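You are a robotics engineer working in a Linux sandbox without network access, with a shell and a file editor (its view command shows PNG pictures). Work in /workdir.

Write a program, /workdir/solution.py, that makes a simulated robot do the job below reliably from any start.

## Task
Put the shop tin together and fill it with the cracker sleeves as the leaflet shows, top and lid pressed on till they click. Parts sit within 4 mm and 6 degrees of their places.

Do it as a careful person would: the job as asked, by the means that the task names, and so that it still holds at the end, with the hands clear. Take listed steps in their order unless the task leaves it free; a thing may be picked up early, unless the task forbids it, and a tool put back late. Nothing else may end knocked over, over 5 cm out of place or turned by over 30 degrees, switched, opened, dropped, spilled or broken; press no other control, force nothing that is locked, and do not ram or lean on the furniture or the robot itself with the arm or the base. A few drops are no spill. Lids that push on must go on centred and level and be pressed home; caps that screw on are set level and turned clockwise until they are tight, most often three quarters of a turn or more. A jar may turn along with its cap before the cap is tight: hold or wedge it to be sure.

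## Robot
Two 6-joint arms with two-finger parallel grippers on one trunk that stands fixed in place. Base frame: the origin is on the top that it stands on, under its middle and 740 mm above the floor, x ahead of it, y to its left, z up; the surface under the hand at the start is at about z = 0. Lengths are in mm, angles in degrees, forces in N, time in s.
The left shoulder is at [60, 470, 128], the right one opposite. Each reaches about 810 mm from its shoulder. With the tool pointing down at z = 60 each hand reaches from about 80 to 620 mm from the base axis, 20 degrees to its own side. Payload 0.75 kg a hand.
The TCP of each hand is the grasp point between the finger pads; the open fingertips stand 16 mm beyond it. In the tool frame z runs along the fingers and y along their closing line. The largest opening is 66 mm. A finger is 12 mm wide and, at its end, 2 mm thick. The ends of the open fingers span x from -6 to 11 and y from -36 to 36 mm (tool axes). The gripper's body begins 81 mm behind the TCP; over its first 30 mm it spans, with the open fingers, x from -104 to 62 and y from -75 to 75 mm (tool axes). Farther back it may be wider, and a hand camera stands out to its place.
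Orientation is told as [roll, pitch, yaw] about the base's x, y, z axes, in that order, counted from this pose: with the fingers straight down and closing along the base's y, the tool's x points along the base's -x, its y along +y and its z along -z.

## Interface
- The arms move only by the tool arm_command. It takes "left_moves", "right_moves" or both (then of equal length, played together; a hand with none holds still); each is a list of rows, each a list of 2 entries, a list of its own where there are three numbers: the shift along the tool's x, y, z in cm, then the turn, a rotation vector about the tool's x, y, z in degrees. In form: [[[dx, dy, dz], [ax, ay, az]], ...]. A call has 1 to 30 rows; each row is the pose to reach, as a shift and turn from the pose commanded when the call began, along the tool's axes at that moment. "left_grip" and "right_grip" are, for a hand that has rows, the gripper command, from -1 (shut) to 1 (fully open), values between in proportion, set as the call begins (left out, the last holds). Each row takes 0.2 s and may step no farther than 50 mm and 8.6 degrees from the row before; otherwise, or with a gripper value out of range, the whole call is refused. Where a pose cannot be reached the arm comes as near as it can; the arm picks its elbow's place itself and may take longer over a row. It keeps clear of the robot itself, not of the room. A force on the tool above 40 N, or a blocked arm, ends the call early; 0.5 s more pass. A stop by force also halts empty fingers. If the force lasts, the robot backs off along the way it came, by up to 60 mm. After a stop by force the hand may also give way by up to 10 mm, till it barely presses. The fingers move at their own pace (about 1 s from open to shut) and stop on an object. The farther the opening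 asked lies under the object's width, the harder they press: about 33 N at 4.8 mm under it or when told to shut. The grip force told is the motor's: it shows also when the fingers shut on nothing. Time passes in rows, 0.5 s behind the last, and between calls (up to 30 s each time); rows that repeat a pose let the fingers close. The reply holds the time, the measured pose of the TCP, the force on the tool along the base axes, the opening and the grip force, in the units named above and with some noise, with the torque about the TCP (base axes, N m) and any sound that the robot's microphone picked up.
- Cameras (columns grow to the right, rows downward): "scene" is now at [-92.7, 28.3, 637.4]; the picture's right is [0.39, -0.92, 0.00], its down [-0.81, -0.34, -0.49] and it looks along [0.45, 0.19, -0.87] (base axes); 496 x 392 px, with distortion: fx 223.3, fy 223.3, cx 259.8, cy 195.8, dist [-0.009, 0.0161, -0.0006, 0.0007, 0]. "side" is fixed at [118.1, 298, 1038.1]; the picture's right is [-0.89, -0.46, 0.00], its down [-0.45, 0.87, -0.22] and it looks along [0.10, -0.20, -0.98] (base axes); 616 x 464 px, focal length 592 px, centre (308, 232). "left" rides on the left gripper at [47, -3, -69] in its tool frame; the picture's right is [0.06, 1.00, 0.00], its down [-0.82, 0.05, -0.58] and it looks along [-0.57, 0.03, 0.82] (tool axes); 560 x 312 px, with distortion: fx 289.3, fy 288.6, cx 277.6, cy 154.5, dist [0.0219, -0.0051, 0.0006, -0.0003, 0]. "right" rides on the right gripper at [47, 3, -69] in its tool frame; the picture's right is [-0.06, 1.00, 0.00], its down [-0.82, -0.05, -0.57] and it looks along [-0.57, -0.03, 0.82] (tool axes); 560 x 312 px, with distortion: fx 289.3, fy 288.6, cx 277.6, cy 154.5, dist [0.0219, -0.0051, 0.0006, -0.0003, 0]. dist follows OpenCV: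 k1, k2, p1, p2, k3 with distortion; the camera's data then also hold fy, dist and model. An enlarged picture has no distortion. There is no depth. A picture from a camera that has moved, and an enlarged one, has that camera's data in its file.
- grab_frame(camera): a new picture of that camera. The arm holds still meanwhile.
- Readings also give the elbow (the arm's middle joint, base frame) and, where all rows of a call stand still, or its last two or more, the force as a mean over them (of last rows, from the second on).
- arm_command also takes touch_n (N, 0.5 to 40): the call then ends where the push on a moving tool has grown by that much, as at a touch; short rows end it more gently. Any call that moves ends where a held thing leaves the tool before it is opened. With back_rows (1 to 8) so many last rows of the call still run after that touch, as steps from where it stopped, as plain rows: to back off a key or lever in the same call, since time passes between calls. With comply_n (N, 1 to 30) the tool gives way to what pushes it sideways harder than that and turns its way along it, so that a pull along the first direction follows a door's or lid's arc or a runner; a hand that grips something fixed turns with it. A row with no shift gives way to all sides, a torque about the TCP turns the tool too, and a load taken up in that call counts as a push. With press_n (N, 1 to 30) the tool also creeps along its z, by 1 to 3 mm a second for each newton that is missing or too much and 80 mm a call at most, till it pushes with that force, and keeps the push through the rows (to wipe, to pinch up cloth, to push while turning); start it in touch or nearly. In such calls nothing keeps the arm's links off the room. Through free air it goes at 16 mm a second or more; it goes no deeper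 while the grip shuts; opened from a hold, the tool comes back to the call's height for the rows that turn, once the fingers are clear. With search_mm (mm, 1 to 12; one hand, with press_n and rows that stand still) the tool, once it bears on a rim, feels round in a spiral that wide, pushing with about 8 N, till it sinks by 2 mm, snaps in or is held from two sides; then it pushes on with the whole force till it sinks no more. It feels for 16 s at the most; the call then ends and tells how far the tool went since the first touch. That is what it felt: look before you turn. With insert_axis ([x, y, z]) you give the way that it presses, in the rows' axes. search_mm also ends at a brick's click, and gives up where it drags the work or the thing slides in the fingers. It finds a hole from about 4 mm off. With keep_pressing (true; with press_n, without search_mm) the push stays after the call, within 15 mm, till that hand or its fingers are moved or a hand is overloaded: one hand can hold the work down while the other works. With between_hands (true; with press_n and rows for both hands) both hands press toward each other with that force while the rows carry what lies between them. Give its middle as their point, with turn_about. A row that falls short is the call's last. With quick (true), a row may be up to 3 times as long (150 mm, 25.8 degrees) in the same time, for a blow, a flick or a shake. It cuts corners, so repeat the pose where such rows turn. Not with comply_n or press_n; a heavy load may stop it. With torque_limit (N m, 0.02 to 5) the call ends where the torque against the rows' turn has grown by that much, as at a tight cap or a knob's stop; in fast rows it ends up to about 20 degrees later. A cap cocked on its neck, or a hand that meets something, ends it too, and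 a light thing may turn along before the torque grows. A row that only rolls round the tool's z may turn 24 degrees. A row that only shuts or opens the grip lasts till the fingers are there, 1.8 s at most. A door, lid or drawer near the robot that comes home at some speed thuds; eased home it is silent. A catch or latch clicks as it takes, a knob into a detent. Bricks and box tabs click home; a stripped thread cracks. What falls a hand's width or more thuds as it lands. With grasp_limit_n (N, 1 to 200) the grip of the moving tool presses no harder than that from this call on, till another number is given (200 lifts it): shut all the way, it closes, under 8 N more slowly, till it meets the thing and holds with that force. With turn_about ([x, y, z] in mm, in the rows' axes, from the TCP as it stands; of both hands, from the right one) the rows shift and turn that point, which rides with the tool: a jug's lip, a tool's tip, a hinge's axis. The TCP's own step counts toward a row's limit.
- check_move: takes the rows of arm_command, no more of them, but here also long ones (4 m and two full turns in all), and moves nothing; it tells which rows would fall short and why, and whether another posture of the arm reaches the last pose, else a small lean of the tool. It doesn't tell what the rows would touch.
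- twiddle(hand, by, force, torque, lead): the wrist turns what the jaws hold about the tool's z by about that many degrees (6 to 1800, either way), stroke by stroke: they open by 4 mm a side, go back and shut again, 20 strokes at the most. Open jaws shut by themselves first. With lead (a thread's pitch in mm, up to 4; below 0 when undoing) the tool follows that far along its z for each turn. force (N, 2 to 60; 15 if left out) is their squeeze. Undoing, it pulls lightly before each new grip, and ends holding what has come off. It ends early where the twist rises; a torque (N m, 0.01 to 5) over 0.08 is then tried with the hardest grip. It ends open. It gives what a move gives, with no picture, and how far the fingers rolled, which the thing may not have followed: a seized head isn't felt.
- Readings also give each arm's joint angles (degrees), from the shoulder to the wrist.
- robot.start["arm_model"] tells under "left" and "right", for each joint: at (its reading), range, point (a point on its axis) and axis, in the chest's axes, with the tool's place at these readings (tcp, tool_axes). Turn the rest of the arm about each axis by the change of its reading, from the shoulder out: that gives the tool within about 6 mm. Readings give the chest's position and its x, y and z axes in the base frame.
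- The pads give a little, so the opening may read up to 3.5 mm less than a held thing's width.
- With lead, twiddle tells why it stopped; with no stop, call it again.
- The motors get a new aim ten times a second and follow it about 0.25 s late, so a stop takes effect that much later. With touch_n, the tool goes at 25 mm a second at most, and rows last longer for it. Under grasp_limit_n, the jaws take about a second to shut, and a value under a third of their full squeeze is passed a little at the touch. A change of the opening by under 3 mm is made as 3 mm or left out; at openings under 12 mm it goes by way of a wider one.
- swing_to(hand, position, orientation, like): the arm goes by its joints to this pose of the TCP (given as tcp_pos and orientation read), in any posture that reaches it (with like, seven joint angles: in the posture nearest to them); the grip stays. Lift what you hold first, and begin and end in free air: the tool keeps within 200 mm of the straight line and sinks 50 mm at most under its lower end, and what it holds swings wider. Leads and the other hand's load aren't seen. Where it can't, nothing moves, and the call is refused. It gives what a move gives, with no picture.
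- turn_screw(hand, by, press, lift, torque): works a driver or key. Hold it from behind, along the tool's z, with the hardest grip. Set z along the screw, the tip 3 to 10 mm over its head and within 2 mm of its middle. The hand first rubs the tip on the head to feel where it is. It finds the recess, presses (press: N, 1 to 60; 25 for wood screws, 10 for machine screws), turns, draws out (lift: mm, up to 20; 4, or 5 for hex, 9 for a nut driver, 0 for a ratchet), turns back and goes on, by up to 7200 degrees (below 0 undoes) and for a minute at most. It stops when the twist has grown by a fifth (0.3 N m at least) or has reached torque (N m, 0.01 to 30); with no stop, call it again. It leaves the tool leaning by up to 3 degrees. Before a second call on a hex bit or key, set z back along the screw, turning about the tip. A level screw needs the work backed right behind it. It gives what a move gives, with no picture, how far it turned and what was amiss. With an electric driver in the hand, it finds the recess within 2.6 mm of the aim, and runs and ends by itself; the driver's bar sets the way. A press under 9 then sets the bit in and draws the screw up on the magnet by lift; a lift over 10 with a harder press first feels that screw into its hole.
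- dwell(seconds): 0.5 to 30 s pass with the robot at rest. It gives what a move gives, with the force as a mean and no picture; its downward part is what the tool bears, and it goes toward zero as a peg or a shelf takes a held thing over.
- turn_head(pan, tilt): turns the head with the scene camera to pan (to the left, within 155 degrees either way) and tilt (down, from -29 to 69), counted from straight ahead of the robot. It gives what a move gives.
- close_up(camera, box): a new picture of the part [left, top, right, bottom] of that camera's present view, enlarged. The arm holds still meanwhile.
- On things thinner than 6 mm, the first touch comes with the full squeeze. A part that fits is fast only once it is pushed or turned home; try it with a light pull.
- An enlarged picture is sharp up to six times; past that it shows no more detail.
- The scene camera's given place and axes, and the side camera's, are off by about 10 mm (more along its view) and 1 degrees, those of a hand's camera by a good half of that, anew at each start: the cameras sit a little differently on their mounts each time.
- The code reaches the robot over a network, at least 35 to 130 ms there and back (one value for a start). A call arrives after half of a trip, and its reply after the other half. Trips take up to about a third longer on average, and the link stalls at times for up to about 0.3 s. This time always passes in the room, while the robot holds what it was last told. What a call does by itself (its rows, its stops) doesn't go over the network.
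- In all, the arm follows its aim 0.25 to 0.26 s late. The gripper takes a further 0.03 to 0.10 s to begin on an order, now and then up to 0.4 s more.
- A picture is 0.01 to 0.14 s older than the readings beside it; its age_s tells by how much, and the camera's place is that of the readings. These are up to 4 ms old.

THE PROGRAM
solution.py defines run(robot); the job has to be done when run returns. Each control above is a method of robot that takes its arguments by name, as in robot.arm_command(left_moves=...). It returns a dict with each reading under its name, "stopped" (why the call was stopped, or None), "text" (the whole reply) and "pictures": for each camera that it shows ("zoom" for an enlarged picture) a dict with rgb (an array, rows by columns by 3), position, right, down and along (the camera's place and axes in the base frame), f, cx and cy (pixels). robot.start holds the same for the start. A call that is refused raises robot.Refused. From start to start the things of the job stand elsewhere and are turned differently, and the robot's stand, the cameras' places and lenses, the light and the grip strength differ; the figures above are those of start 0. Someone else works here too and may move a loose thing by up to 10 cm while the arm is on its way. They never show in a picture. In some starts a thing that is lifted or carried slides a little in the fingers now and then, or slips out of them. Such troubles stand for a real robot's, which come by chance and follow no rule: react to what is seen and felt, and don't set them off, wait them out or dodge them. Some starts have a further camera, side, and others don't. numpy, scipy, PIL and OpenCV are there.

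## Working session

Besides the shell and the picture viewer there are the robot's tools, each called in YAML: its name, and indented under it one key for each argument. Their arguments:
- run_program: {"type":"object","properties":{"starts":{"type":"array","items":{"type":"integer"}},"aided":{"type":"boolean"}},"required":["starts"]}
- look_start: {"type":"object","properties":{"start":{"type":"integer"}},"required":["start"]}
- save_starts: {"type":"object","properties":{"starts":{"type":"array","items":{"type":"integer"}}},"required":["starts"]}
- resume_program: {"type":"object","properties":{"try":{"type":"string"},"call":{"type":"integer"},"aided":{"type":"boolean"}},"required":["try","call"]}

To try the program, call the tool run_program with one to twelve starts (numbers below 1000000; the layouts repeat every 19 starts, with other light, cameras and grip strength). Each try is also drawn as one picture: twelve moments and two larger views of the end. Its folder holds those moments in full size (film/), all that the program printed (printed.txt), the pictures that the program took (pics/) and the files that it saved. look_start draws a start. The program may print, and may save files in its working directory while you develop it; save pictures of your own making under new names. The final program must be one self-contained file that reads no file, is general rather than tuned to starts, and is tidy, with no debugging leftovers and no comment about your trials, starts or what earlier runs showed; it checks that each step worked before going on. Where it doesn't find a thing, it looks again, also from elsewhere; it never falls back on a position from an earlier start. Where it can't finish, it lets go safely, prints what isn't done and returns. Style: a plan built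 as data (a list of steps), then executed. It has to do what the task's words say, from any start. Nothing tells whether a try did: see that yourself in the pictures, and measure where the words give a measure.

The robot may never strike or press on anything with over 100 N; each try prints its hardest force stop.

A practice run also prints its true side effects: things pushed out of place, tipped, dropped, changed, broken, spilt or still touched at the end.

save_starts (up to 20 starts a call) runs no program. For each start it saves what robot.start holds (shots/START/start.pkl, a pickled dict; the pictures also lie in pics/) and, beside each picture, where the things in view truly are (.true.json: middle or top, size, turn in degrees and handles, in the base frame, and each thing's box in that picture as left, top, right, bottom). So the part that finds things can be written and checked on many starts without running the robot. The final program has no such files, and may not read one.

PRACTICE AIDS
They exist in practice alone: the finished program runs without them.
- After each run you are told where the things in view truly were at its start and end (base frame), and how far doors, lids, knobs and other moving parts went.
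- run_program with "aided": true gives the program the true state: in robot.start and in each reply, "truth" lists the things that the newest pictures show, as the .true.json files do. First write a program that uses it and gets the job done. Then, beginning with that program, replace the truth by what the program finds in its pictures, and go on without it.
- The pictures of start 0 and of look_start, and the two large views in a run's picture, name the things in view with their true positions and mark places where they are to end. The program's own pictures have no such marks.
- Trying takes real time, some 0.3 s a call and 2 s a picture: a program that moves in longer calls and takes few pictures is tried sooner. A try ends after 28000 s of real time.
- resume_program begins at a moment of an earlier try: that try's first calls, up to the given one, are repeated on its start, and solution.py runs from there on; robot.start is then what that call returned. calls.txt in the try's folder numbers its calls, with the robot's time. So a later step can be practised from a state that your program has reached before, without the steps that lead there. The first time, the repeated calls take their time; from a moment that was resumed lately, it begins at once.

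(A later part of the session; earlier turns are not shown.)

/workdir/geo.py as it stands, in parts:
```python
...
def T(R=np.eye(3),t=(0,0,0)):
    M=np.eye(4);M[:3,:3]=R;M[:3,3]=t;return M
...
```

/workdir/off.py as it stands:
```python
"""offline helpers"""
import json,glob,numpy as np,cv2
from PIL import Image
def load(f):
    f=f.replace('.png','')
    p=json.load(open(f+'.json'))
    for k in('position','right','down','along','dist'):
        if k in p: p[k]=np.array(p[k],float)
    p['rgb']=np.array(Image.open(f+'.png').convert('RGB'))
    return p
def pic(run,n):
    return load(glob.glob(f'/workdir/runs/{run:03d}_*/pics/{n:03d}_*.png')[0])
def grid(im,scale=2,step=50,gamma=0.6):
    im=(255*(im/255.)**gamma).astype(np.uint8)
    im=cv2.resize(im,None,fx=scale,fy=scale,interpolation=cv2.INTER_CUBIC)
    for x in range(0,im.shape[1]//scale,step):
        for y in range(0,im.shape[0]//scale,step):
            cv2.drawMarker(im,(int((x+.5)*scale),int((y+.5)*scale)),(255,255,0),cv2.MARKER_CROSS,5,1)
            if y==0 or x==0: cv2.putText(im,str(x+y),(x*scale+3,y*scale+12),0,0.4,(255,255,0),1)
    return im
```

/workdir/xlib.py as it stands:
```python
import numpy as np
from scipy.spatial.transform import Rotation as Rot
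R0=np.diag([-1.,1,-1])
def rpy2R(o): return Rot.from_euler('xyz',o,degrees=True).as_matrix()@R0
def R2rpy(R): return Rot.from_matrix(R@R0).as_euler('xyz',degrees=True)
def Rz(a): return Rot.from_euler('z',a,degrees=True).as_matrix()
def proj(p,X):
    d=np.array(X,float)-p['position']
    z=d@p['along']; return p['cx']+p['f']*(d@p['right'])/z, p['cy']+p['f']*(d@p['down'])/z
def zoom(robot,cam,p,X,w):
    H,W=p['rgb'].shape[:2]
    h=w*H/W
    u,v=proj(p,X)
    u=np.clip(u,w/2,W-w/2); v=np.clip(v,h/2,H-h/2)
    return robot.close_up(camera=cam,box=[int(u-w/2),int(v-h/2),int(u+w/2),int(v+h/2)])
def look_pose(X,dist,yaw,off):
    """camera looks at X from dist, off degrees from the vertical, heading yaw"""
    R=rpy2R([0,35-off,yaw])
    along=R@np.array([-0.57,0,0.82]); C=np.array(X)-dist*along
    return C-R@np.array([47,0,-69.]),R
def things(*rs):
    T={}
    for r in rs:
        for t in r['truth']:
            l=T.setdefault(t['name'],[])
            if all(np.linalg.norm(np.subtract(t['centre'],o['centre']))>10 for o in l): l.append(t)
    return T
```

View /workdir/v/b.png

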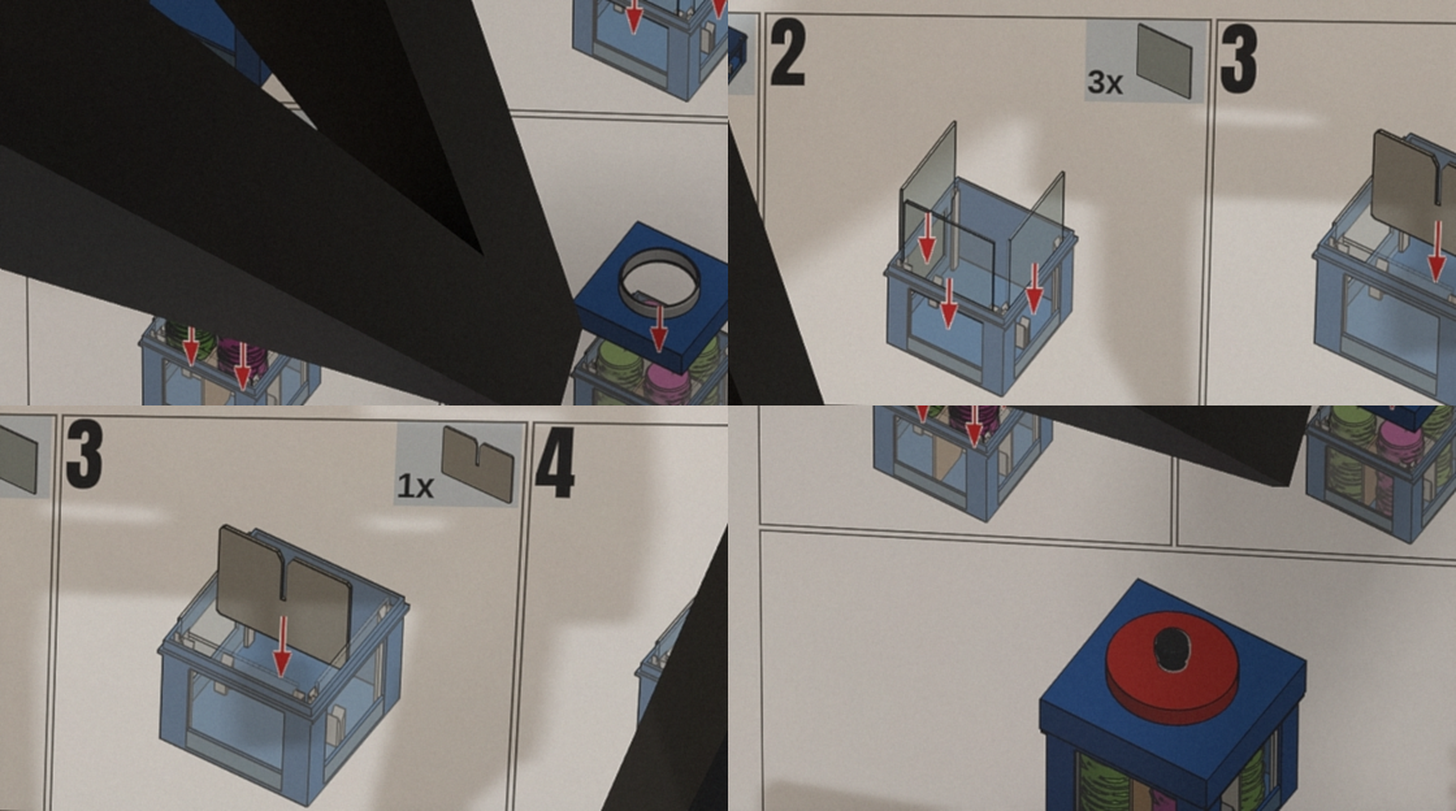

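```bash
cd /workdir
mkdir -p src; cat > src/10_geom.py <<'E'
# ---------------------------------------------------------------- geometry

UP = np.array([0.0, 0.0, 1.0])
TOOL_DOWN = np.diag([-1.0, 1.0, -1.0])


def unit(v):
    v = np.asarray(v, float)
    return v / np.maximum(np.linalg.norm(v, axis=-1, keepdims=True), 1e-9)


def rot(vector):
    """Rotation matrix of a rotation vector in degrees."""
    return Rotation.from_rotvec(np.radians(vector)).as_matrix()


def rotvec(matrix):
    return np.degrees(Rotation.from_matrix(matrix).as_rotvec())


def frame(position=(0, 0, 0), axes=None):
    pose = np.eye(4)
    pose[:3, 3] = position
    if axes is not None:
        pose[:3, :3] = axes
    return pose


def placed(x=0.0, y=0.0, z=0.0, yaw=0.0):
    return frame((x, y, z), rot([0, 0, yaw]))


def inv(pose):
    return frame(-pose[:3, :3].T @ pose[:3, 3], pose[:3, :3].T)


def apply(pose, points):
    return np.asarray(points, float) @ pose[:3, :3].T + pose[:3, 3]


def wrap(angle, period=360.0):
    return (angle + period / 2) % period - period / 2


def heading(v):
    return float(np.degrees(np.arctan2(v[1], v[0])))


def yaw_of(pose):
    return heading(pose[:3, 0])


def tilt_of(pose):
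    return float(np.degrees(np.arccos(np.clip(abs(pose[2, 2]), 0, 1))))


def moved(pose, twist, pivot):
    """The pose shifted by twist[:3] and turned by twist[3:] (degrees) about the pivot."""
    turn = rot(twist[3:])
    return frame(pivot + twist[:3] - turn @ pivot, turn) @ pose


def twist_between(start, end, pivot):
    step = end @ inv(start)
    return np.r_[apply(step, pivot) - pivot, rotvec(step[:3, :3])]


def tool_pose(position, orientation):
    return frame(position, Rotation.from_euler("xyz", orientation, degrees=True).as_matrix() @ TOOL_DOWN)


def orientation_of(pose):
    return Rotation.from_matrix(pose[:3, :3] @ TOOL_DOWN).as_euler("xyz", degrees=True)


def camera_pose(picture):
    u, _, vt = np.linalg.svd(np.array([picture["right"], picture["down"], picture["along"]], float).T)
    return frame(picture["position"], u @ vt)


def freedom(shift, turn, axes=None):
    """Columns are twists of one standard deviation, along and about the given axes."""
    axes = np.eye(3) if axes is None else axes
    spread = np.zeros((6, 6))
    spread[:3, :3] = axes * np.broadcast_to(shift, 3)
    spread[3:, 3:] = axes * np.broadcast_to(turn, 3)
    return spread[:, np.abs(spread).sum(0) > 0]

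E
cat > src/20_fit.py <<'E'
# ---------------------------------------------------------------- pictures and model fitting


def soft(x, low, high):
    return np.clip((x - low) / (high - low), 0, 1)


class Shot:
    """An undistorted picture with the pose of its camera."""

    def __init__(self, picture, pose, white):
        self.rgb = picture["rgb"].astype(np.float32) / np.float32(white)
        self.f, self.centre = picture["f"], np.array([picture["cx"], picture["cy"]])
        self.size = np.array(self.rgb.shape[1::-1])
        self.pose = pose
        self.blockers = []
        self.layers = {}

    def depth(self, points):
        return apply(inv(self.pose), points)[..., 2]

    def project(self, points):
        local = apply(inv(self.pose), points)
        return self.centre + self.f * local[..., :2] / np.maximum(local[..., 2:], 1.0)

    def ray(self, pixels):
        flat = (np.asarray(pixels, float) - self.centre) / self.f
        return np.concatenate([flat, np.ones_like(flat[..., :1])], -1) @ self.pose[:3, :3].T

    def on_plane(self, pixels, height):
        ray, eye = self.ray(pixels), self.pose[:3, 3]
        return eye + ray * (height - eye[2]) / np.minimum(ray[..., 2:], -1e-3)

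    def inside(self, pixels, margin=3):
        return ((pixels >= margin) & (pixels <= self.size - 1 - margin)).all(-1)

    def layer(self, name):
        if name not in self.layers:
            smooth = cv2.GaussianBlur(self.rgb, (0, 0), 0.9)
            if name in ("across", "down"):
                order = (1, 0) if name == "across" else (0, 1)
                self.layers[name] = cv2.Sobel(np.sqrt(smooth + 4), cv2.CV_32F, *order, scale=0.125)
            elif name == "smooth":
                self.layers[name] = smooth
            else:
                r, g, b = np.moveaxis(np.log(smooth + 8), -1, 0)
                self.layers[name] = COLOURS[name](r, g, b).astype(np.float32)
        return self.layers[name]

    def sample(self, name, pixels):
        flat = pixels.reshape(-1, pixels.shape[-2], 2).astype(np.float32)
        values = cv2.remap(self.layer(name), flat[..., 0], flat[..., 1], cv2.INTER_LINEAR,
                           borderMode=cv2.BORDER_REPLICATE)
        return values.reshape(pixels.shape[:-1] + values.shape[2:])


# How much a pixel looks like each material, from the logarithms of its balanced channels.
COLOURS = {
    "blue": lambda r, g, b: soft(b - r, 0.25, 0.55) * soft(g - r, 0.0, 0.15),
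    "red": lambda r, g, b: soft(r - g, 0.6, 0.9) * soft(r - b, 0.6, 0.9) * soft(g - b, -0.45, -0.25),
    "pink": lambda r, g, b: soft(r - g, 0.25, 0.5) * soft(b - g, 0.15, 0.35),
    "green": lambda r, g, b: soft(g - b, 0.3, 0.6) * soft(g - r, 0.03, 0.15),
    "brown": lambda r, g, b: soft(r - b, 0.2, 0.45) * soft(g - b, 0.08, 0.2) * soft(r - g, 0.02, 0.12),
    "black": lambda r, g, b: soft(-np.maximum(np.maximum(r, g), b), -4.35, -3.95) * soft(-abs(b - r), -0.5, -0.3),
}


class Box:
    def __init__(self, low, high, pose=None):
        self.low, self.high = np.array(low, float), np.array(high, float)
        self.pose = np.eye(4) if pose is None else pose

    def at(self, pose):
        return Box(self.low, self.high, pose @ self.pose)

    def corners(self):
        return apply(self.pose, list(itertools.product(*zip(self.low, self.high))))

    def cuts(self, eye, points, beyond=False):
        """Whether the line of sight to each point (or on past it) runs through the box."""
        back = inv(self.pose)
        origin = apply(back, eye)
        way = apply(back, points) - origin + 1e-9
        a, b = (self.low - origin) / way, (self.high - origin) / way
        enter, leave = np.minimum(a, b).max(-1), np.maximum(a, b).min(-1)
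        return (enter < leave) & (leave > 0) & (beyond | (enter < 1))


class Drum:
    """An upright cylinder about the z axis of its pose, with the methods of a box."""

    def __init__(self, radius, low, high, pose=None):
        self.radius, self.low, self.high = radius, low, high
        self.pose = np.eye(4) if pose is None else pose

    def at(self, pose):
        return Drum(self.radius, self.low, self.high, pose @ self.pose)

    def corners(self):
        return Box([-self.radius, -self.radius, self.low], [self.radius, self.radius, self.high], self.pose).corners()

    def cuts(self, eye, points, beyond=False):
        back = inv(self.pose)
        origin = apply(back, eye)
        way = apply(back, points) - origin + 1e-9
        square = (way[..., :2] ** 2).sum(-1)
        middle = -(way[..., :2] @ origin[:2]) / square
        gap = middle ** 2 - (origin[:2] @ origin[:2] - self.radius ** 2) / square
        half = np.sqrt(np.maximum(gap, 0))
        a, b = (self.low - origin[2]) / way[..., 2], (self.high - origin[2]) / way[..., 2]
        enter = np.maximum(middle - half, np.minimum(a, b))
        leave = np.minimum(middle + half, np.maximum(a, b))
        return (enter < leave) & (leave > 0) & (beyond | (enter < 1))


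def cut_by(solids, eye, points, beyond=False):
    hit = np.zeros(np.shape(points)[:-1], bool)
    for solid in solids:
        hit |= solid.cuts(eye, points, beyond)
    return hit


def line(start, end, step=3.0):
    """Points along a straight edge, each followed by its direction."""
    start, end = np.array(start, float), np.array(end, float)
    count = max(1, int(round(np.linalg.norm(end - start) / step)))
    share = (np.arange(count)[:, None] + 0.5) / count
    return np.hstack([start + share * (end - start), np.tile(unit(end - start), (count, 1))])


def circle(radius, height, step=2.5):
    angle = np.linspace(0, 2 * np.pi, int(2 * np.pi * radius / step), endpoint=False)
    c, s = np.cos(angle), np.sin(angle)
    return np.c_[radius * c, radius * s, height + 0 * c, -s, c, 0 * c]


def edges_at(pose, edges):
    return np.hstack([apply(pose, edges[:, :3]), edges[:, 3:] @ pose[:3, :3].T])


class Model:
    """The edges by which a thing is recognised, and the solids that hide them."""

    def __init__(self, edges, solids, colour):
        self.edges, self.solids, self.colour = np.vstack(edges), solids, colour

    def at(self, pose):
        return [solid.at(pose) for solid in self.solids]

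    def corners(self, pose):
        return np.vstack([solid.corners() for solid in self.at(pose)])

    def visible(self, eye):
        """The edge points seen from the eye, and on which side of each lies free air (0: neither)."""
        points, sight = self.edges[:, :3], unit(self.edges[:, :3] - eye)
        edges = self.edges[~cut_by(self.solids, eye, points - 0.6 * sight)]
        aside = unit(np.cross(edges[:, :3] - eye, edges[:, 3:]))
        solid = [cut_by(self.solids, eye, edges[:, :3] + sign * 0.7 * aside, True) for sign in (-1, 1)]
        return edges, solid[0].astype(int) - solid[1]

    def evidence(self, shot, pixels, normal, slope, air):
        """How well each place along the search lines looks like the edge that is sought."""
        strength = np.linalg.norm(slope, axis=-1)
        before, after = (shot.sample(self.colour, pixels + sign * 2.2 * normal) for sign in (-1, 1))
        air = air[:, None]
        agrees = np.where(air > 0, before * (1 - 0.7 * after),
                          np.where(air < 0, after * (1 - 0.7 * before), 0.8 * np.minimum(before, after)))
        return strength, strength ** 2 / (strength ** 2 + 0.13 ** 2) * agrees


Matches = collections.namedtuple("Matches", "slopes offsets weights pixel points")
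Fit = collections.namedtuple("Fit", "pose score count information")


def find_edges(shot, model, pose, pivot, reach):
    """Searches across each visible edge of the model, up to reach mm, for candidates in the picture."""
    eye = shot.pose[:3, 3]
    edges, air = model.visible(apply(inv(pose), eye))
    edges = edges_at(pose, edges)
    points = edges[:, :3]
    pixels = shot.project(points)
    pixel = shot.depth(points) / shot.f
    along = (shot.project(points + 0.1 * edges[:, 3:]) - pixels) * pixel[:, None] / 0.1
    keep = (shot.inside(pixels) & (pixel * shot.f > 30) & (np.linalg.norm(along, axis=1) > 0.25)
            & ~cut_by(shot.blockers, eye, points))
    if not keep.any():
        return None
    points, pixels, pixel, along, air = points[keep], pixels[keep], pixel[keep], unit(along[keep]), air[keep]
    normal = np.c_[-along[:, 1], along[:, 0]]
    steps = int(np.clip(reach / np.median(pixel) / 0.7, 5, 90))
    offsets = np.linspace(-reach, reach, 2 * steps + 1)
    search = pixels[:, None] + (offsets / pixel[:, None])[..., None] * normal[:, None]
    beside = search + np.linspace(-4, 4, 5)[:, None, None, None] * along[:, None]
    slope = (shot.sample("across", beside).mean(0) * normal[:, None, :1]
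             + shot.sample("down", beside).mean(0) * normal[:, None, 1:])
    strength, weight = model.evidence(shot, search, normal[:, None], slope, air)
    left, mid, right = strength[:, :-2], strength[:, 1:-1], strength[:, 2:]
    weight = (weight * shot.inside(search, 2))[:, 1:-1] * ((mid > left) & (mid >= right))
    exact = offsets[1:-1] + reach / steps * 0.5 * (left - right) / np.minimum(left - 2 * mid + right, -1e-6)
    best = np.argsort(-weight, axis=1)[:, :8]
    push = np.stack([((shot.project(points + 0.1 * axis) - pixels) * normal).sum(1) for axis in np.eye(3)], 1)
    push *= pixel[:, None] / 0.1
    slopes = np.hstack([push, np.radians(np.cross(points - pivot, push))])
    return Matches(slopes, np.take_along_axis(exact, best, 1), np.take_along_axis(weight, best, 1), pixel, points)


def agreement(matches, shifts, blur):
    """For each hypothesis and edge point, the weight and the offset of its best candidate."""
    width = np.maximum(blur, 0.8 * matches.pixel)[:, None]
    value = matches.weights * np.exp(-0.5 * ((matches.offsets - shifts[..., None]) / width) ** 2)
    best = value.argmax(-1)
    return value.max(-1), matches.offsets[np.arange(len(width)), best]


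def best_step(matches, spread, state, blur, scatter):
    """The change of state that lays the edges best on their candidates: random starts, then annealing."""
    slopes = matches.slopes @ spread
    count, size = slopes.shape
    doubt = count / 150
    trials = np.zeros((1, size))
    if scatter:
        trials = np.vstack([trials, np.random.default_rng(0).normal(size=(3000, size)) * scatter])
        grid = np.arange(-60, 61) * blur / 3
        table = agreement(matches, np.repeat(grid[:, None], count, 1), blur)[0]
        cells = np.clip(np.rint(trials @ slopes.T / (blur / 3)) + 60, 0, 120).astype(int)
        merit = table[cells, np.arange(count)].sum(1) - 0.5 * doubt * ((trials + state) ** 2).sum(1)
        trials = trials[np.r_[0, np.argsort(-merit)[:24]]]
    for width in np.repeat(blur * 0.55 ** np.arange(4), 3):
        weight, offset = agreement(matches, trials @ slopes.T, width)
        weight = weight / np.maximum(width, 0.8 * matches.pixel) ** 2
        normal = np.einsum("tn,ni,nj->tij", weight, slopes, slopes, optimize=True) + doubt * np.eye(size)
        trials = np.linalg.solve(normal, ((weight * offset) @ slopes - doubt * state)[..., None])[..., 0]
    merit = agreement(matches, trials @ slopes.T, width)[0].sum(1) - 0.5 * doubt * ((trials + state) ** 2).sum(1)
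    return trials[merit.argmax()]


def fit(shots, model, guess, spread, pivot=None):
    """The pose, near the guess and within the given freedom, in which the model matches the shots."""
    pivot = guess[:3, 3] if pivot is None else pivot
    arms = model.corners(guess) - pivot
    sway = spread[:3].T[:, None] + np.cross(np.radians(spread[3:].T[:, None]), arms)
    doubt = float(np.sqrt((sway ** 2).sum((0, 2)).mean() / 2))
    stages = [(2.5 * doubt + 2, max(doubt / 3.5, 0.8), 1.0), (doubt + 2, max(doubt / 7, 0.7), 0.3), (2.0, 0.5, 0),
              (1.5, 0.3, 0)]
    state, pose = np.zeros(spread.shape[1]), guess
    for reach, blur, scatter in stages:
        centre = pivot + (spread @ state)[:3]
        found = [m for m in (find_edges(shot, model, pose, centre, reach) for shot in shots) if m is not None]
        if not found:
            return Fit(guess, 0.0, 0, np.zeros((6, 6)))
        matches = Matches(*(np.concatenate([pad(part, name) for part in parts])
                            for name, parts in zip(Matches._fields, zip(*found))))
        step = best_step(matches, spread, state, blur, scatter)
        state = state + step
        pose = moved(guess, spread @ state, pivot)
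    weight = agreement(matches, matches.slopes @ spread @ step, 0.3)[0]
    information = (matches.slopes.T * weight / np.maximum(matches.pixel, 0.3) ** 2) @ matches.slopes / 10
    return Fit(pose, float(weight.mean()), len(weight), information)


def pad(part, name):
    return np.pad(part, ((0, 0), (0, 8 - part.shape[1]))) if name in ("offsets", "weights") else part

E
cat > src/00_head.py <<'E'
import collections
import itertools

import cv2
import numpy as np
from scipy.spatial.transform import Rotation

E
cat > src/30_models.py <<'E'
# ---------------------------------------------------------------- the parts (mm, origin under the middle)


def tin_model(windows=(0, 1, 3)):
    """Wall 0 faces the tin's -y, the others follow anticlockwise; wall 2 is the solid one."""
    edges, solids = [], [Box([-68, -68, 0], [68, 68, 4])]
    for wall in range(4):
        lines = [line([-65, -65, 115], [65, -65, 115]), line([-68, -68, 115], [68, -68, 115]),
                 line([-68, -68, 0], [68, -68, 0], 5), line([-68, -68, 0], [-68, -68, 100])]
        boxes = [Box([-69, -70.7, 104], [69, -68, 108])]
        if wall in windows:
            for y in (-68, -65):
                ring = [[-44, y, 24], [44, y, 24], [44, y, 96], [-44, y, 96]]
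                lines += [line(ring[k - 1], ring[k], 4) for k in range(4)]
            boxes += [Box([-68, -68, 0], [68, -65, 24]), Box([-68, -68, 96], [68, -65, 115]),
                      Box([-68, -68, 0], [-44, -65, 115]), Box([44, -68, 0], [68, -65, 115]),
                      Box([-56, -60.3, 0], [-45, -57.3, 113]), Box([45, -60.3, 0], [56, -57.3, 113])]
        else:
            boxes.append(Box([-68, -68, 0], [68, -65, 115]))
        turn = placed(yaw=90 * wall)
        edges.append(edges_at(turn, np.vstack(lines)))
        solids += [box.at(turn) for box in boxes]
    return Model(edges, solids, "blue")


TIN = tin_model()

E
cat > dev.py <<'E'
import glob,time
from off import *
src=''.join(open(f).read()+'\n' for f in sorted(glob.glob('/workdir/src/[0-8]*.py')))
exec(compile(src,'src','exec'))
def overlay(shot,items,scale=1,gamma=.7):
    im=(255*np.clip(shot.rgb/220.,0,1)**gamma).astype(np.uint8)
    if scale!=1: im=cv2.resize(im,None,fx=scale,fy=scale,interpolation=cv2.INTER_CUBIC)
    im=np.ascontiguousarray(im)
    for it in items:
        model,pose=it[:2]; col=it[2] if len(it)>2 else (255,255,0)
        e,air=model.visible(apply(inv(pose),shot.pose[:3,3]))
        P=apply(pose,e[:,:3]);k=~cut_by(shot.blockers,shot.pose[:3,3],P)
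        for q in np.rint((shot.project(P[k])+.5)*scale-.5).astype(int):
            if 0<=q[0]<im.shape[1] and 0<=q[1]<im.shape[0]: im[q[1],q[0]]=col; im[q[1],q[0]-1]=col
    return im
def sheet(ims,cols,out='v/a.png',scale=1):
    h=max(i.shape[0] for i in ims);w=max(i.shape[1] for i in ims);rows=-(-len(ims)//cols)
    M=np.zeros((rows*h,cols*w,3),np.uint8)
    for k,i in enumerate(ims): M[k//cols*h:k//cols*h+i.shape[0],k%cols*w:k%cols*w+i.shape[1]]=i
    if scale!=1: M=cv2.resize(M,None,fx=scale,fy=scale,interpolation=cv2.INTER_AREA)
    Image.fromarray(M).save('/workdir/'+out)
E
cat > t1.py <<'E'
from dev import *
G=placed(310,41,0,-87);ims=[]
for run,n in((4,5),(4,15),(3,10),(3,15)):
    p=pic(run,n);s=Shot(p,camera_pose(p),[1,1,1]);t=time.time()
    F=fit([s],TIN,G,freedom(7,2.5),pivot=s.pose[:3,3]+80*s.pose[:3,2]) if run==4 else fit([s],TIN,G,freedom(8,.8),pivot=s.pose[:3,3])
    D=inv(G)@F.pose
    print(D[:3,3].round(2),rotvec(D[:3,:3]).round(2),round(F.score,2),F.count,round(time.time()-t,2))
    ims.append(overlay(s,[(TIN,F.pose)]))
sheet(ims,2)
E
python3 t1.py
```

```text
[-10.76 -14.6   -1.6 ] [-2.98 -0.29 -1.1 ] 0.6 600 0.46
[ -8.81 -14.85  -5.68] [-3.24  0.6  -1.31] 0.65 554 0.36
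[ 0.49 13.82 -7.94] [ 0.08 -0.07  0.71] 0.68 735 0.43
[-12.38   3.68  -9.6 ] [-0.    0.72 -0.13] 0.49 699 0.43
```

```bash
cd /workdir; cat > logwrap.py <<'E'

import pickle as _pickle, time as _time
class Logged:
    def __init__(s,robot):
        s.r=robot; s.start=robot.start; s.Refused=robot.Refused; s.log=[]; s.n=0
        s.log.append((0,'start',{},s.strip(robot.start),0))
    def strip(s,r):
        r=dict(r); r['pictures']={c:{k:v for k,v in p.items() if k!='rgb'} for c,p in r.get('pictures',{}).items()}; return r
    def save(s): _pickle.dump(s.log,open('log.pkl','wb'))
    def __getattr__(s,name):
        def call(**kw):
            s.n+=1; t=_time.time()
            try: r=getattr(s.r,name)(**kw)
            except s.Refused as e:
                s.log.append((s.n,name,kw,{'refused':str(e)},0)); raise
            s.log.append((s.n,name,kw,s.strip(r),_time.time()-t)); return r
        return call
E
cat > ex.py <<'E'
MOUNT={}
def rows_between(a,b):
    d=inv(a)@b; rv=rotvec(d[:3,:3]); n=int(max(np.linalg.norm(d[:3,3])/35,np.linalg.norm(rv)/7)+1)
    return [[list(d[:3,3]*k/n/10),list(rv*k/n)] for k in range(1,n+1)]
def run(robot):
    robot=Logged(robot)
    try: go(robot)
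    finally: robot.save()
def go(robot):
    s=robot.start; rng=np.random.default_rng(1)
    tin=[t for t in s['truth'] if t['name']=='blue shop tin'][0]
    G=placed(*tin['centre'][:2],0,tin['yaw'])
    cmd={}; last={}
    for h in('left','right'):
        cmd[h]=tool_pose(s[h+'_tcp_pos'],s[h+'_orientation']); MOUNT[h]=inv(cmd[h])@camera_pose(s['pictures'][h])
    def move(h,P,grip=None):
        y0,y1=orientation_of(cmd[h])[2],orientation_of(P)[2]
        lo=-200 if h=='left' else -120
        y0=(y0-lo)%360+lo; y1=(y1-lo)%360+lo
        legs=[P]
        if abs(y1-y0)>150: legs=[tool_pose((cmd[h][:3,3]+P[:3,3])/2,[0,0,(y0+y1)/2]),P]
        for Q in legs:
            rows=rows_between(cmd[h],Q); rows+=[rows[-1]]*3
            kw={h+'_moves':rows}
            if grip is not None: kw[h+'_grip']=grip
            r=robot.arm_command(**kw); cmd[h]=Q
            if r['stopped']: print('stopped',r['stopped'])
        last[h]=tool_pose(r[h+'_tcp_pos'],r[h+'_orientation'])
        return r
    def zoom(cam,pose,pic,pts,margin):
        sh=Shot(pic,pose,[1,1,1]); q=sh.project(pts)
        lo=np.clip(q.min(0)-margin,0,sh.size); hi=np.clip(q.max(0)+margin,0,sh.size)
        if (hi-lo).min()<20: return
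        return robot.close_up(camera=cam,box=[int(v) for v in (*lo,*hi)])
    park={'left':tool_pose([230,440,300],[0,0,0]),'right':tool_pose([230,-440,300],[0,0,0])}
    for h in park: move(h,park[h])
    robot.turn_head(pan=0,tilt=55)
    p=robot.grab_frame(camera='scene')['pictures']['scene']
    zoom('scene',camera_pose(p),p,TIN.corners(G),8)
    zoom('scene',camera_pose(p),p,[[520,330,0],[520,-200,0],[720,330,265],[720,-200,265]],0)
    for h,sg in(('left',1),('right',-1)):
        k=0
        while k<22:
            pos=np.array([rng.uniform(110,460),sg*rng.uniform(-90,380),rng.uniform(190,320)])
            d=G[:2,3]-pos[:2]
            if np.linalg.norm(d)>330 or np.linalg.norm(pos[:2])<170: continue
            yaw=heading(d)+rng.uniform(-15,15)
            if np.linalg.norm(d)<60: continue
            if not -190<(yaw*sg+200)%360-200<95: continue
            k+=1
            move(h,tool_pose(pos,[*rng.uniform(-5,5,2),yaw]))
            zoom(h,last[h]@MOUNT[h],s['pictures'][h],TIN.corners(G),30)
        move(h,tool_pose([200,sg*250,300],[0,0,-sg*130]))
        for g in(1,-0.3,-1):
            move(h,cmd[h],g); robot.dwell(seconds=1); robot.close_up(camera=h,box=[0,0,560,312])
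        move(h,park[h],1)
E
cat src/[0-8]*.py logwrap.py ex.py > solution.py
```

```text
(no output)
```

run_program:
  starts: [0,1,7]
  aided: true

```text
start 0: the program ran to its end; ended at 201 s after 119 calls; force stops 0; side effects: none; picture: runs/005_start0/film.png
truly, at the start (base frame, mm): blue shop tin middle [310.0, 41.0, 58.0], turned -87.0 degrees; clear pane middle [215.0, 301.0, 74.0], turned -102.0 degrees; clear pane middle [260.0, 292.0, 74.0], turned -102.0 degrees; clear pane middle [304.0, 283.0, 74.0], turned -102.0 degrees; white divider middle [345.0, 274.0, 62.0], turned -102.0 degrees; brown divider middle [390.0, 265.0, 62.0], turned -102.0 degrees; green cracker sleeve middle [143.0, 47.0, 63.0], turned -95.0 degrees; green cracker sleeve middle [438.0, 9.0, 63.0], turned 122.0 degrees; pink cracker sleeve middle [472.0, 139.0, 63.0], turned -81.0 degrees; pink cracker sleeve middle [451.0, -89.0, 63.0], turned -82.0 degrees; blue tin top middle [303.0, -140.0, 26.0], turned 1.0 degrees; red tin lid middle [355.0, 440.0, 20.0], turned -2.0 degrees; slotted block middle [301.0, 283.0, 17.0], turned -102.0 degrees; small green cracker middle [356.0, -285.0, 14.0], turned -20.0 degrees; small green cracker middle [271.0, -285.0, 14.0], turned -90.0 degrees; small green cracker middle [441.0, -285.0, 14.0], turned 50.0 degrees
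truly, at the end (base frame, mm): blue shop tin middle [310.0, 41.0, 58.0], turned -87.0 degrees; clear pane middle [215.0, 301.0, 74.0], turned -102.0 degrees; clear pane middle [260.0, 292.0, 74.0], turned -102.0 degrees; clear pane middle [304.0, 283.0, 74.0], turned -102.0 degrees; white divider middle [345.0, 274.0, 62.0], turned -102.0 degrees; brown divider middle [390.0, 265.0, 62.0], turned -102.0 degrees; green cracker sleeve middle [143.0, 47.0, 63.0], turned -95.0 degrees; green cracker sleeve middle [438.0, 9.0, 63.0], turned 122.0 degrees; pink cracker sleeve middle [472.0, 139.0, 63.0], turned -81.0 degrees; pink cracker sleeve middle [451.0, -89.0, 63.0], turned -82.0 degrees; blue tin top middle [303.0, -140.0, 26.0], turned 1.0 degrees; red tin lid middle [355.0, 440.0, 20.0], turned -2.0 degrees; bamboo post middle [228.0, -508.0, 69.0], turned -90.0 degrees; post holder middle [228.0, -590.0, 10.0], turned -90.0 degrees; small yellow cracker middle [271.0, -371.0, 14.0], turned -60.0 degrees; slotted block middle [301.0, 283.0, 17.0], turned -102.0 degrees

start 1: the program ran to its end; ended at 153 s after 117 calls; force stops 4, the hardest at 40 N; side effects: none; picture: runs/005_start1/film.png
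truly, at the start (base frame, mm): blue shop tin middle [361.0, 16.0, 58.0], turned 4.0 degrees; clear pane middle [279.0, 173.0, 74.0], turned -90.0 degrees; clear pane middle [324.0, 173.0, 74.0], turned -90.0 degrees; clear pane middle [369.0, 173.0, 74.0], turned -90.0 degrees; white divider middle [412.0, 173.0, 62.0], turned -90.0 degrees; brown divider middle [457.0, 173.0, 62.0], turned -90.0 degrees; green cracker sleeve middle [575.0, -204.0, 63.0], turned 161.0 degrees; green cracker sleeve middle [440.0, -128.0, 63.0], turned 128.0 degrees; pink cracker sleeve middle [199.0, 62.0, 63.0], turned 67.0 degrees; pink cracker sleeve middle [384.0, -250.0, 63.0], turned -3.0 degrees; blue tin top middle [240.0, -182.0, 26.0], turned -160.0 degrees; red tin lid middle [278.0, 345.0, 20.0], turned 45.0 degrees; slotted block middle [367.0, 173.0, 17.0], turned -90.0 degrees; small green cracker middle [271.0, -335.0, 14.0], turned -90.0 degrees; small green cracker middle [356.0, -335.0, 14.0], turned -20.0 degrees; small green cracker middle [441.0, -335.0, 14.0], turned 50.0 degrees
truly, at the end (base frame, mm): blue shop tin middle [361.0, 18.0, 58.0], turned 8.0 degrees; clear pane middle [279.0, 173.0, 74.0], turned -90.0 degrees; clear pane middle [324.0, 173.0, 74.0], turned -90.0 degrees; clear pane middle [369.0, 173.0, 74.0], turned -90.0 degrees; white divider middle [412.0, 173.0, 62.0], turned -90.0 degrees; brown divider middle [457.0, 173.0, 62.0], turned -90.0 degrees; green cracker sleeve middle [575.0, -204.0, 63.0], turned 161.0 degrees; green cracker sleeve middle [478.0, -101.0, 25.0], turned 136.0 degrees; pink cracker sleeve middle [199.0, 62.0, 63.0], turned 67.0 degrees; pink cracker sleeve middle [384.0, -250.0, 63.0], turned -3.0 degrees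; blue tin top middle [240.0, -182.0, 26.0], turned -160.0 degrees; red tin lid middle [278.0, 345.0, 20.0], turned 45.0 degrees; small yellow cracker middle [441.0, -421.0, 14.0], turned 80.0 degrees; small green cracker middle [441.0, -335.0, 14.0], turned 50.0 degrees; small yellow cracker middle [356.0, -421.0, 14.0], turned 10.0 degrees; small green cracker middle [356.0, -335.0, 14.0], turned -20.0 degrees
stopped stopped in row 14 (right hand): the force on the tool passed its limit at 40 N (the readings are from after the stop); the commanded pose is now the measured one
stopped stopped in row 1 (right hand): the force on the tool passed its limit at 40 N (the readings are from after the stop); the commanded pose is now the measured one
stopped stopped in row 2 (right hand): the force on the tool passed its limit at 40 N (the readings are from after the stop); the commanded pose is now the measured one
stopped stopped in row 17 (right hand): the force on the tool passed its limit at 40 N (the readings are from after the stop); the commanded pose is now the measured one

start 7: the program ran to its end; ended at 173 s after 117 calls; force stops 0; side effects: none; picture: runs/005_start7/film.png
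truly, at the start (base frame, mm): blue shop tin middle [276.0, 23.0, 58.0], turned 161.0 degrees; clear pane middle [259.0, 252.0, 74.0], turned -102.0 degrees; clear pane middle [303.0, 243.0, 74.0], turned -102.0 degrees; clear pane middle [347.0, 233.0, 74.0], turned -102.0 degrees; white divider middle [389.0, 225.0, 62.0], turned -102.0 degrees; brown divider middle [433.0, 215.0, 62.0], turned -102.0 degrees; green cracker sleeve middle [425.0, -204.0, 63.0], turned -19.0 degrees; green cracker sleeve middle [465.0, -95.0, 63.0], turned -93.0 degrees; pink cracker sleeve middle [551.0, -334.0, 63.0], turned 149.0 degrees; pink cracker sleeve middle [453.0, 73.0, 63.0], turned 166.0 degrees; blue tin top middle [223.0, -173.0, 26.0], turned -163.0 degrees; red tin lid middle [146.0, 220.0, 20.0], turned 169.0 degrees; slotted block middle [345.0, 234.0, 17.0], turned -102.0 degrees; small green cracker middle [356.0, -335.0, 14.0], turned -20.0 degrees; small green cracker middle [271.0, -335.0, 14.0], turned -90.0 degrees; tin leaflet middle [625.0, -4.0, 133.0], turned -94.0 degrees
truly, at the end (base frame, mm): blue shop tin middle [276.0, 23.0, 58.0], turned 161.0 degrees; clear pane middle [259.0, 252.0, 74.0], turned -102.0 degrees; clear pane middle [303.0, 243.0, 74.0], turned -102.0 degrees; clear pane middle [347.0, 233.0, 74.0], turned -102.0 degrees; white divider middle [389.0, 225.0, 62.0], turned -102.0 degrees; brown divider middle [433.0, 215.0, 62.0], turned -102.0 degrees; green cracker sleeve middle [425.0, -204.0, 63.0], turned -19.0 degrees; green cracker sleeve middle [465.0, -95.0, 63.0], turned -93.0 degrees; pink cracker sleeve middle [551.0, -334.0, 63.0], turned 149.0 degrees; pink cracker sleeve middle [453.0, 73.0, 63.0], turned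 166.0 degrees; blue tin top middle [223.0, -173.0, 26.0], turned -163.0 degrees; red tin lid middle [146.0, 220.0, 20.0], turned 169.0 degrees; white piston middle [181.0, 705.0, 52.0], turned -90.0 degrees; slotted block middle [345.0, 234.0, 17.0], turned -102.0 degrees
```

```bash
cd /workdir; ls runs runs/005*
```

```text
runs:
002_start0
003_start0
004_start0
005_start0
005_start1
005_start7

runs/005_start0:
calls.txt
film
film.png
log.pkl
pics
printed.txt
solution.py

runs/005_start1:
calls.txt
film
film.png
log.pkl
pics
printed.txt
solution.py

runs/005_start7:
calls.txt
film
film.png
log.pkl
pics
printed.txt
solution.py
```

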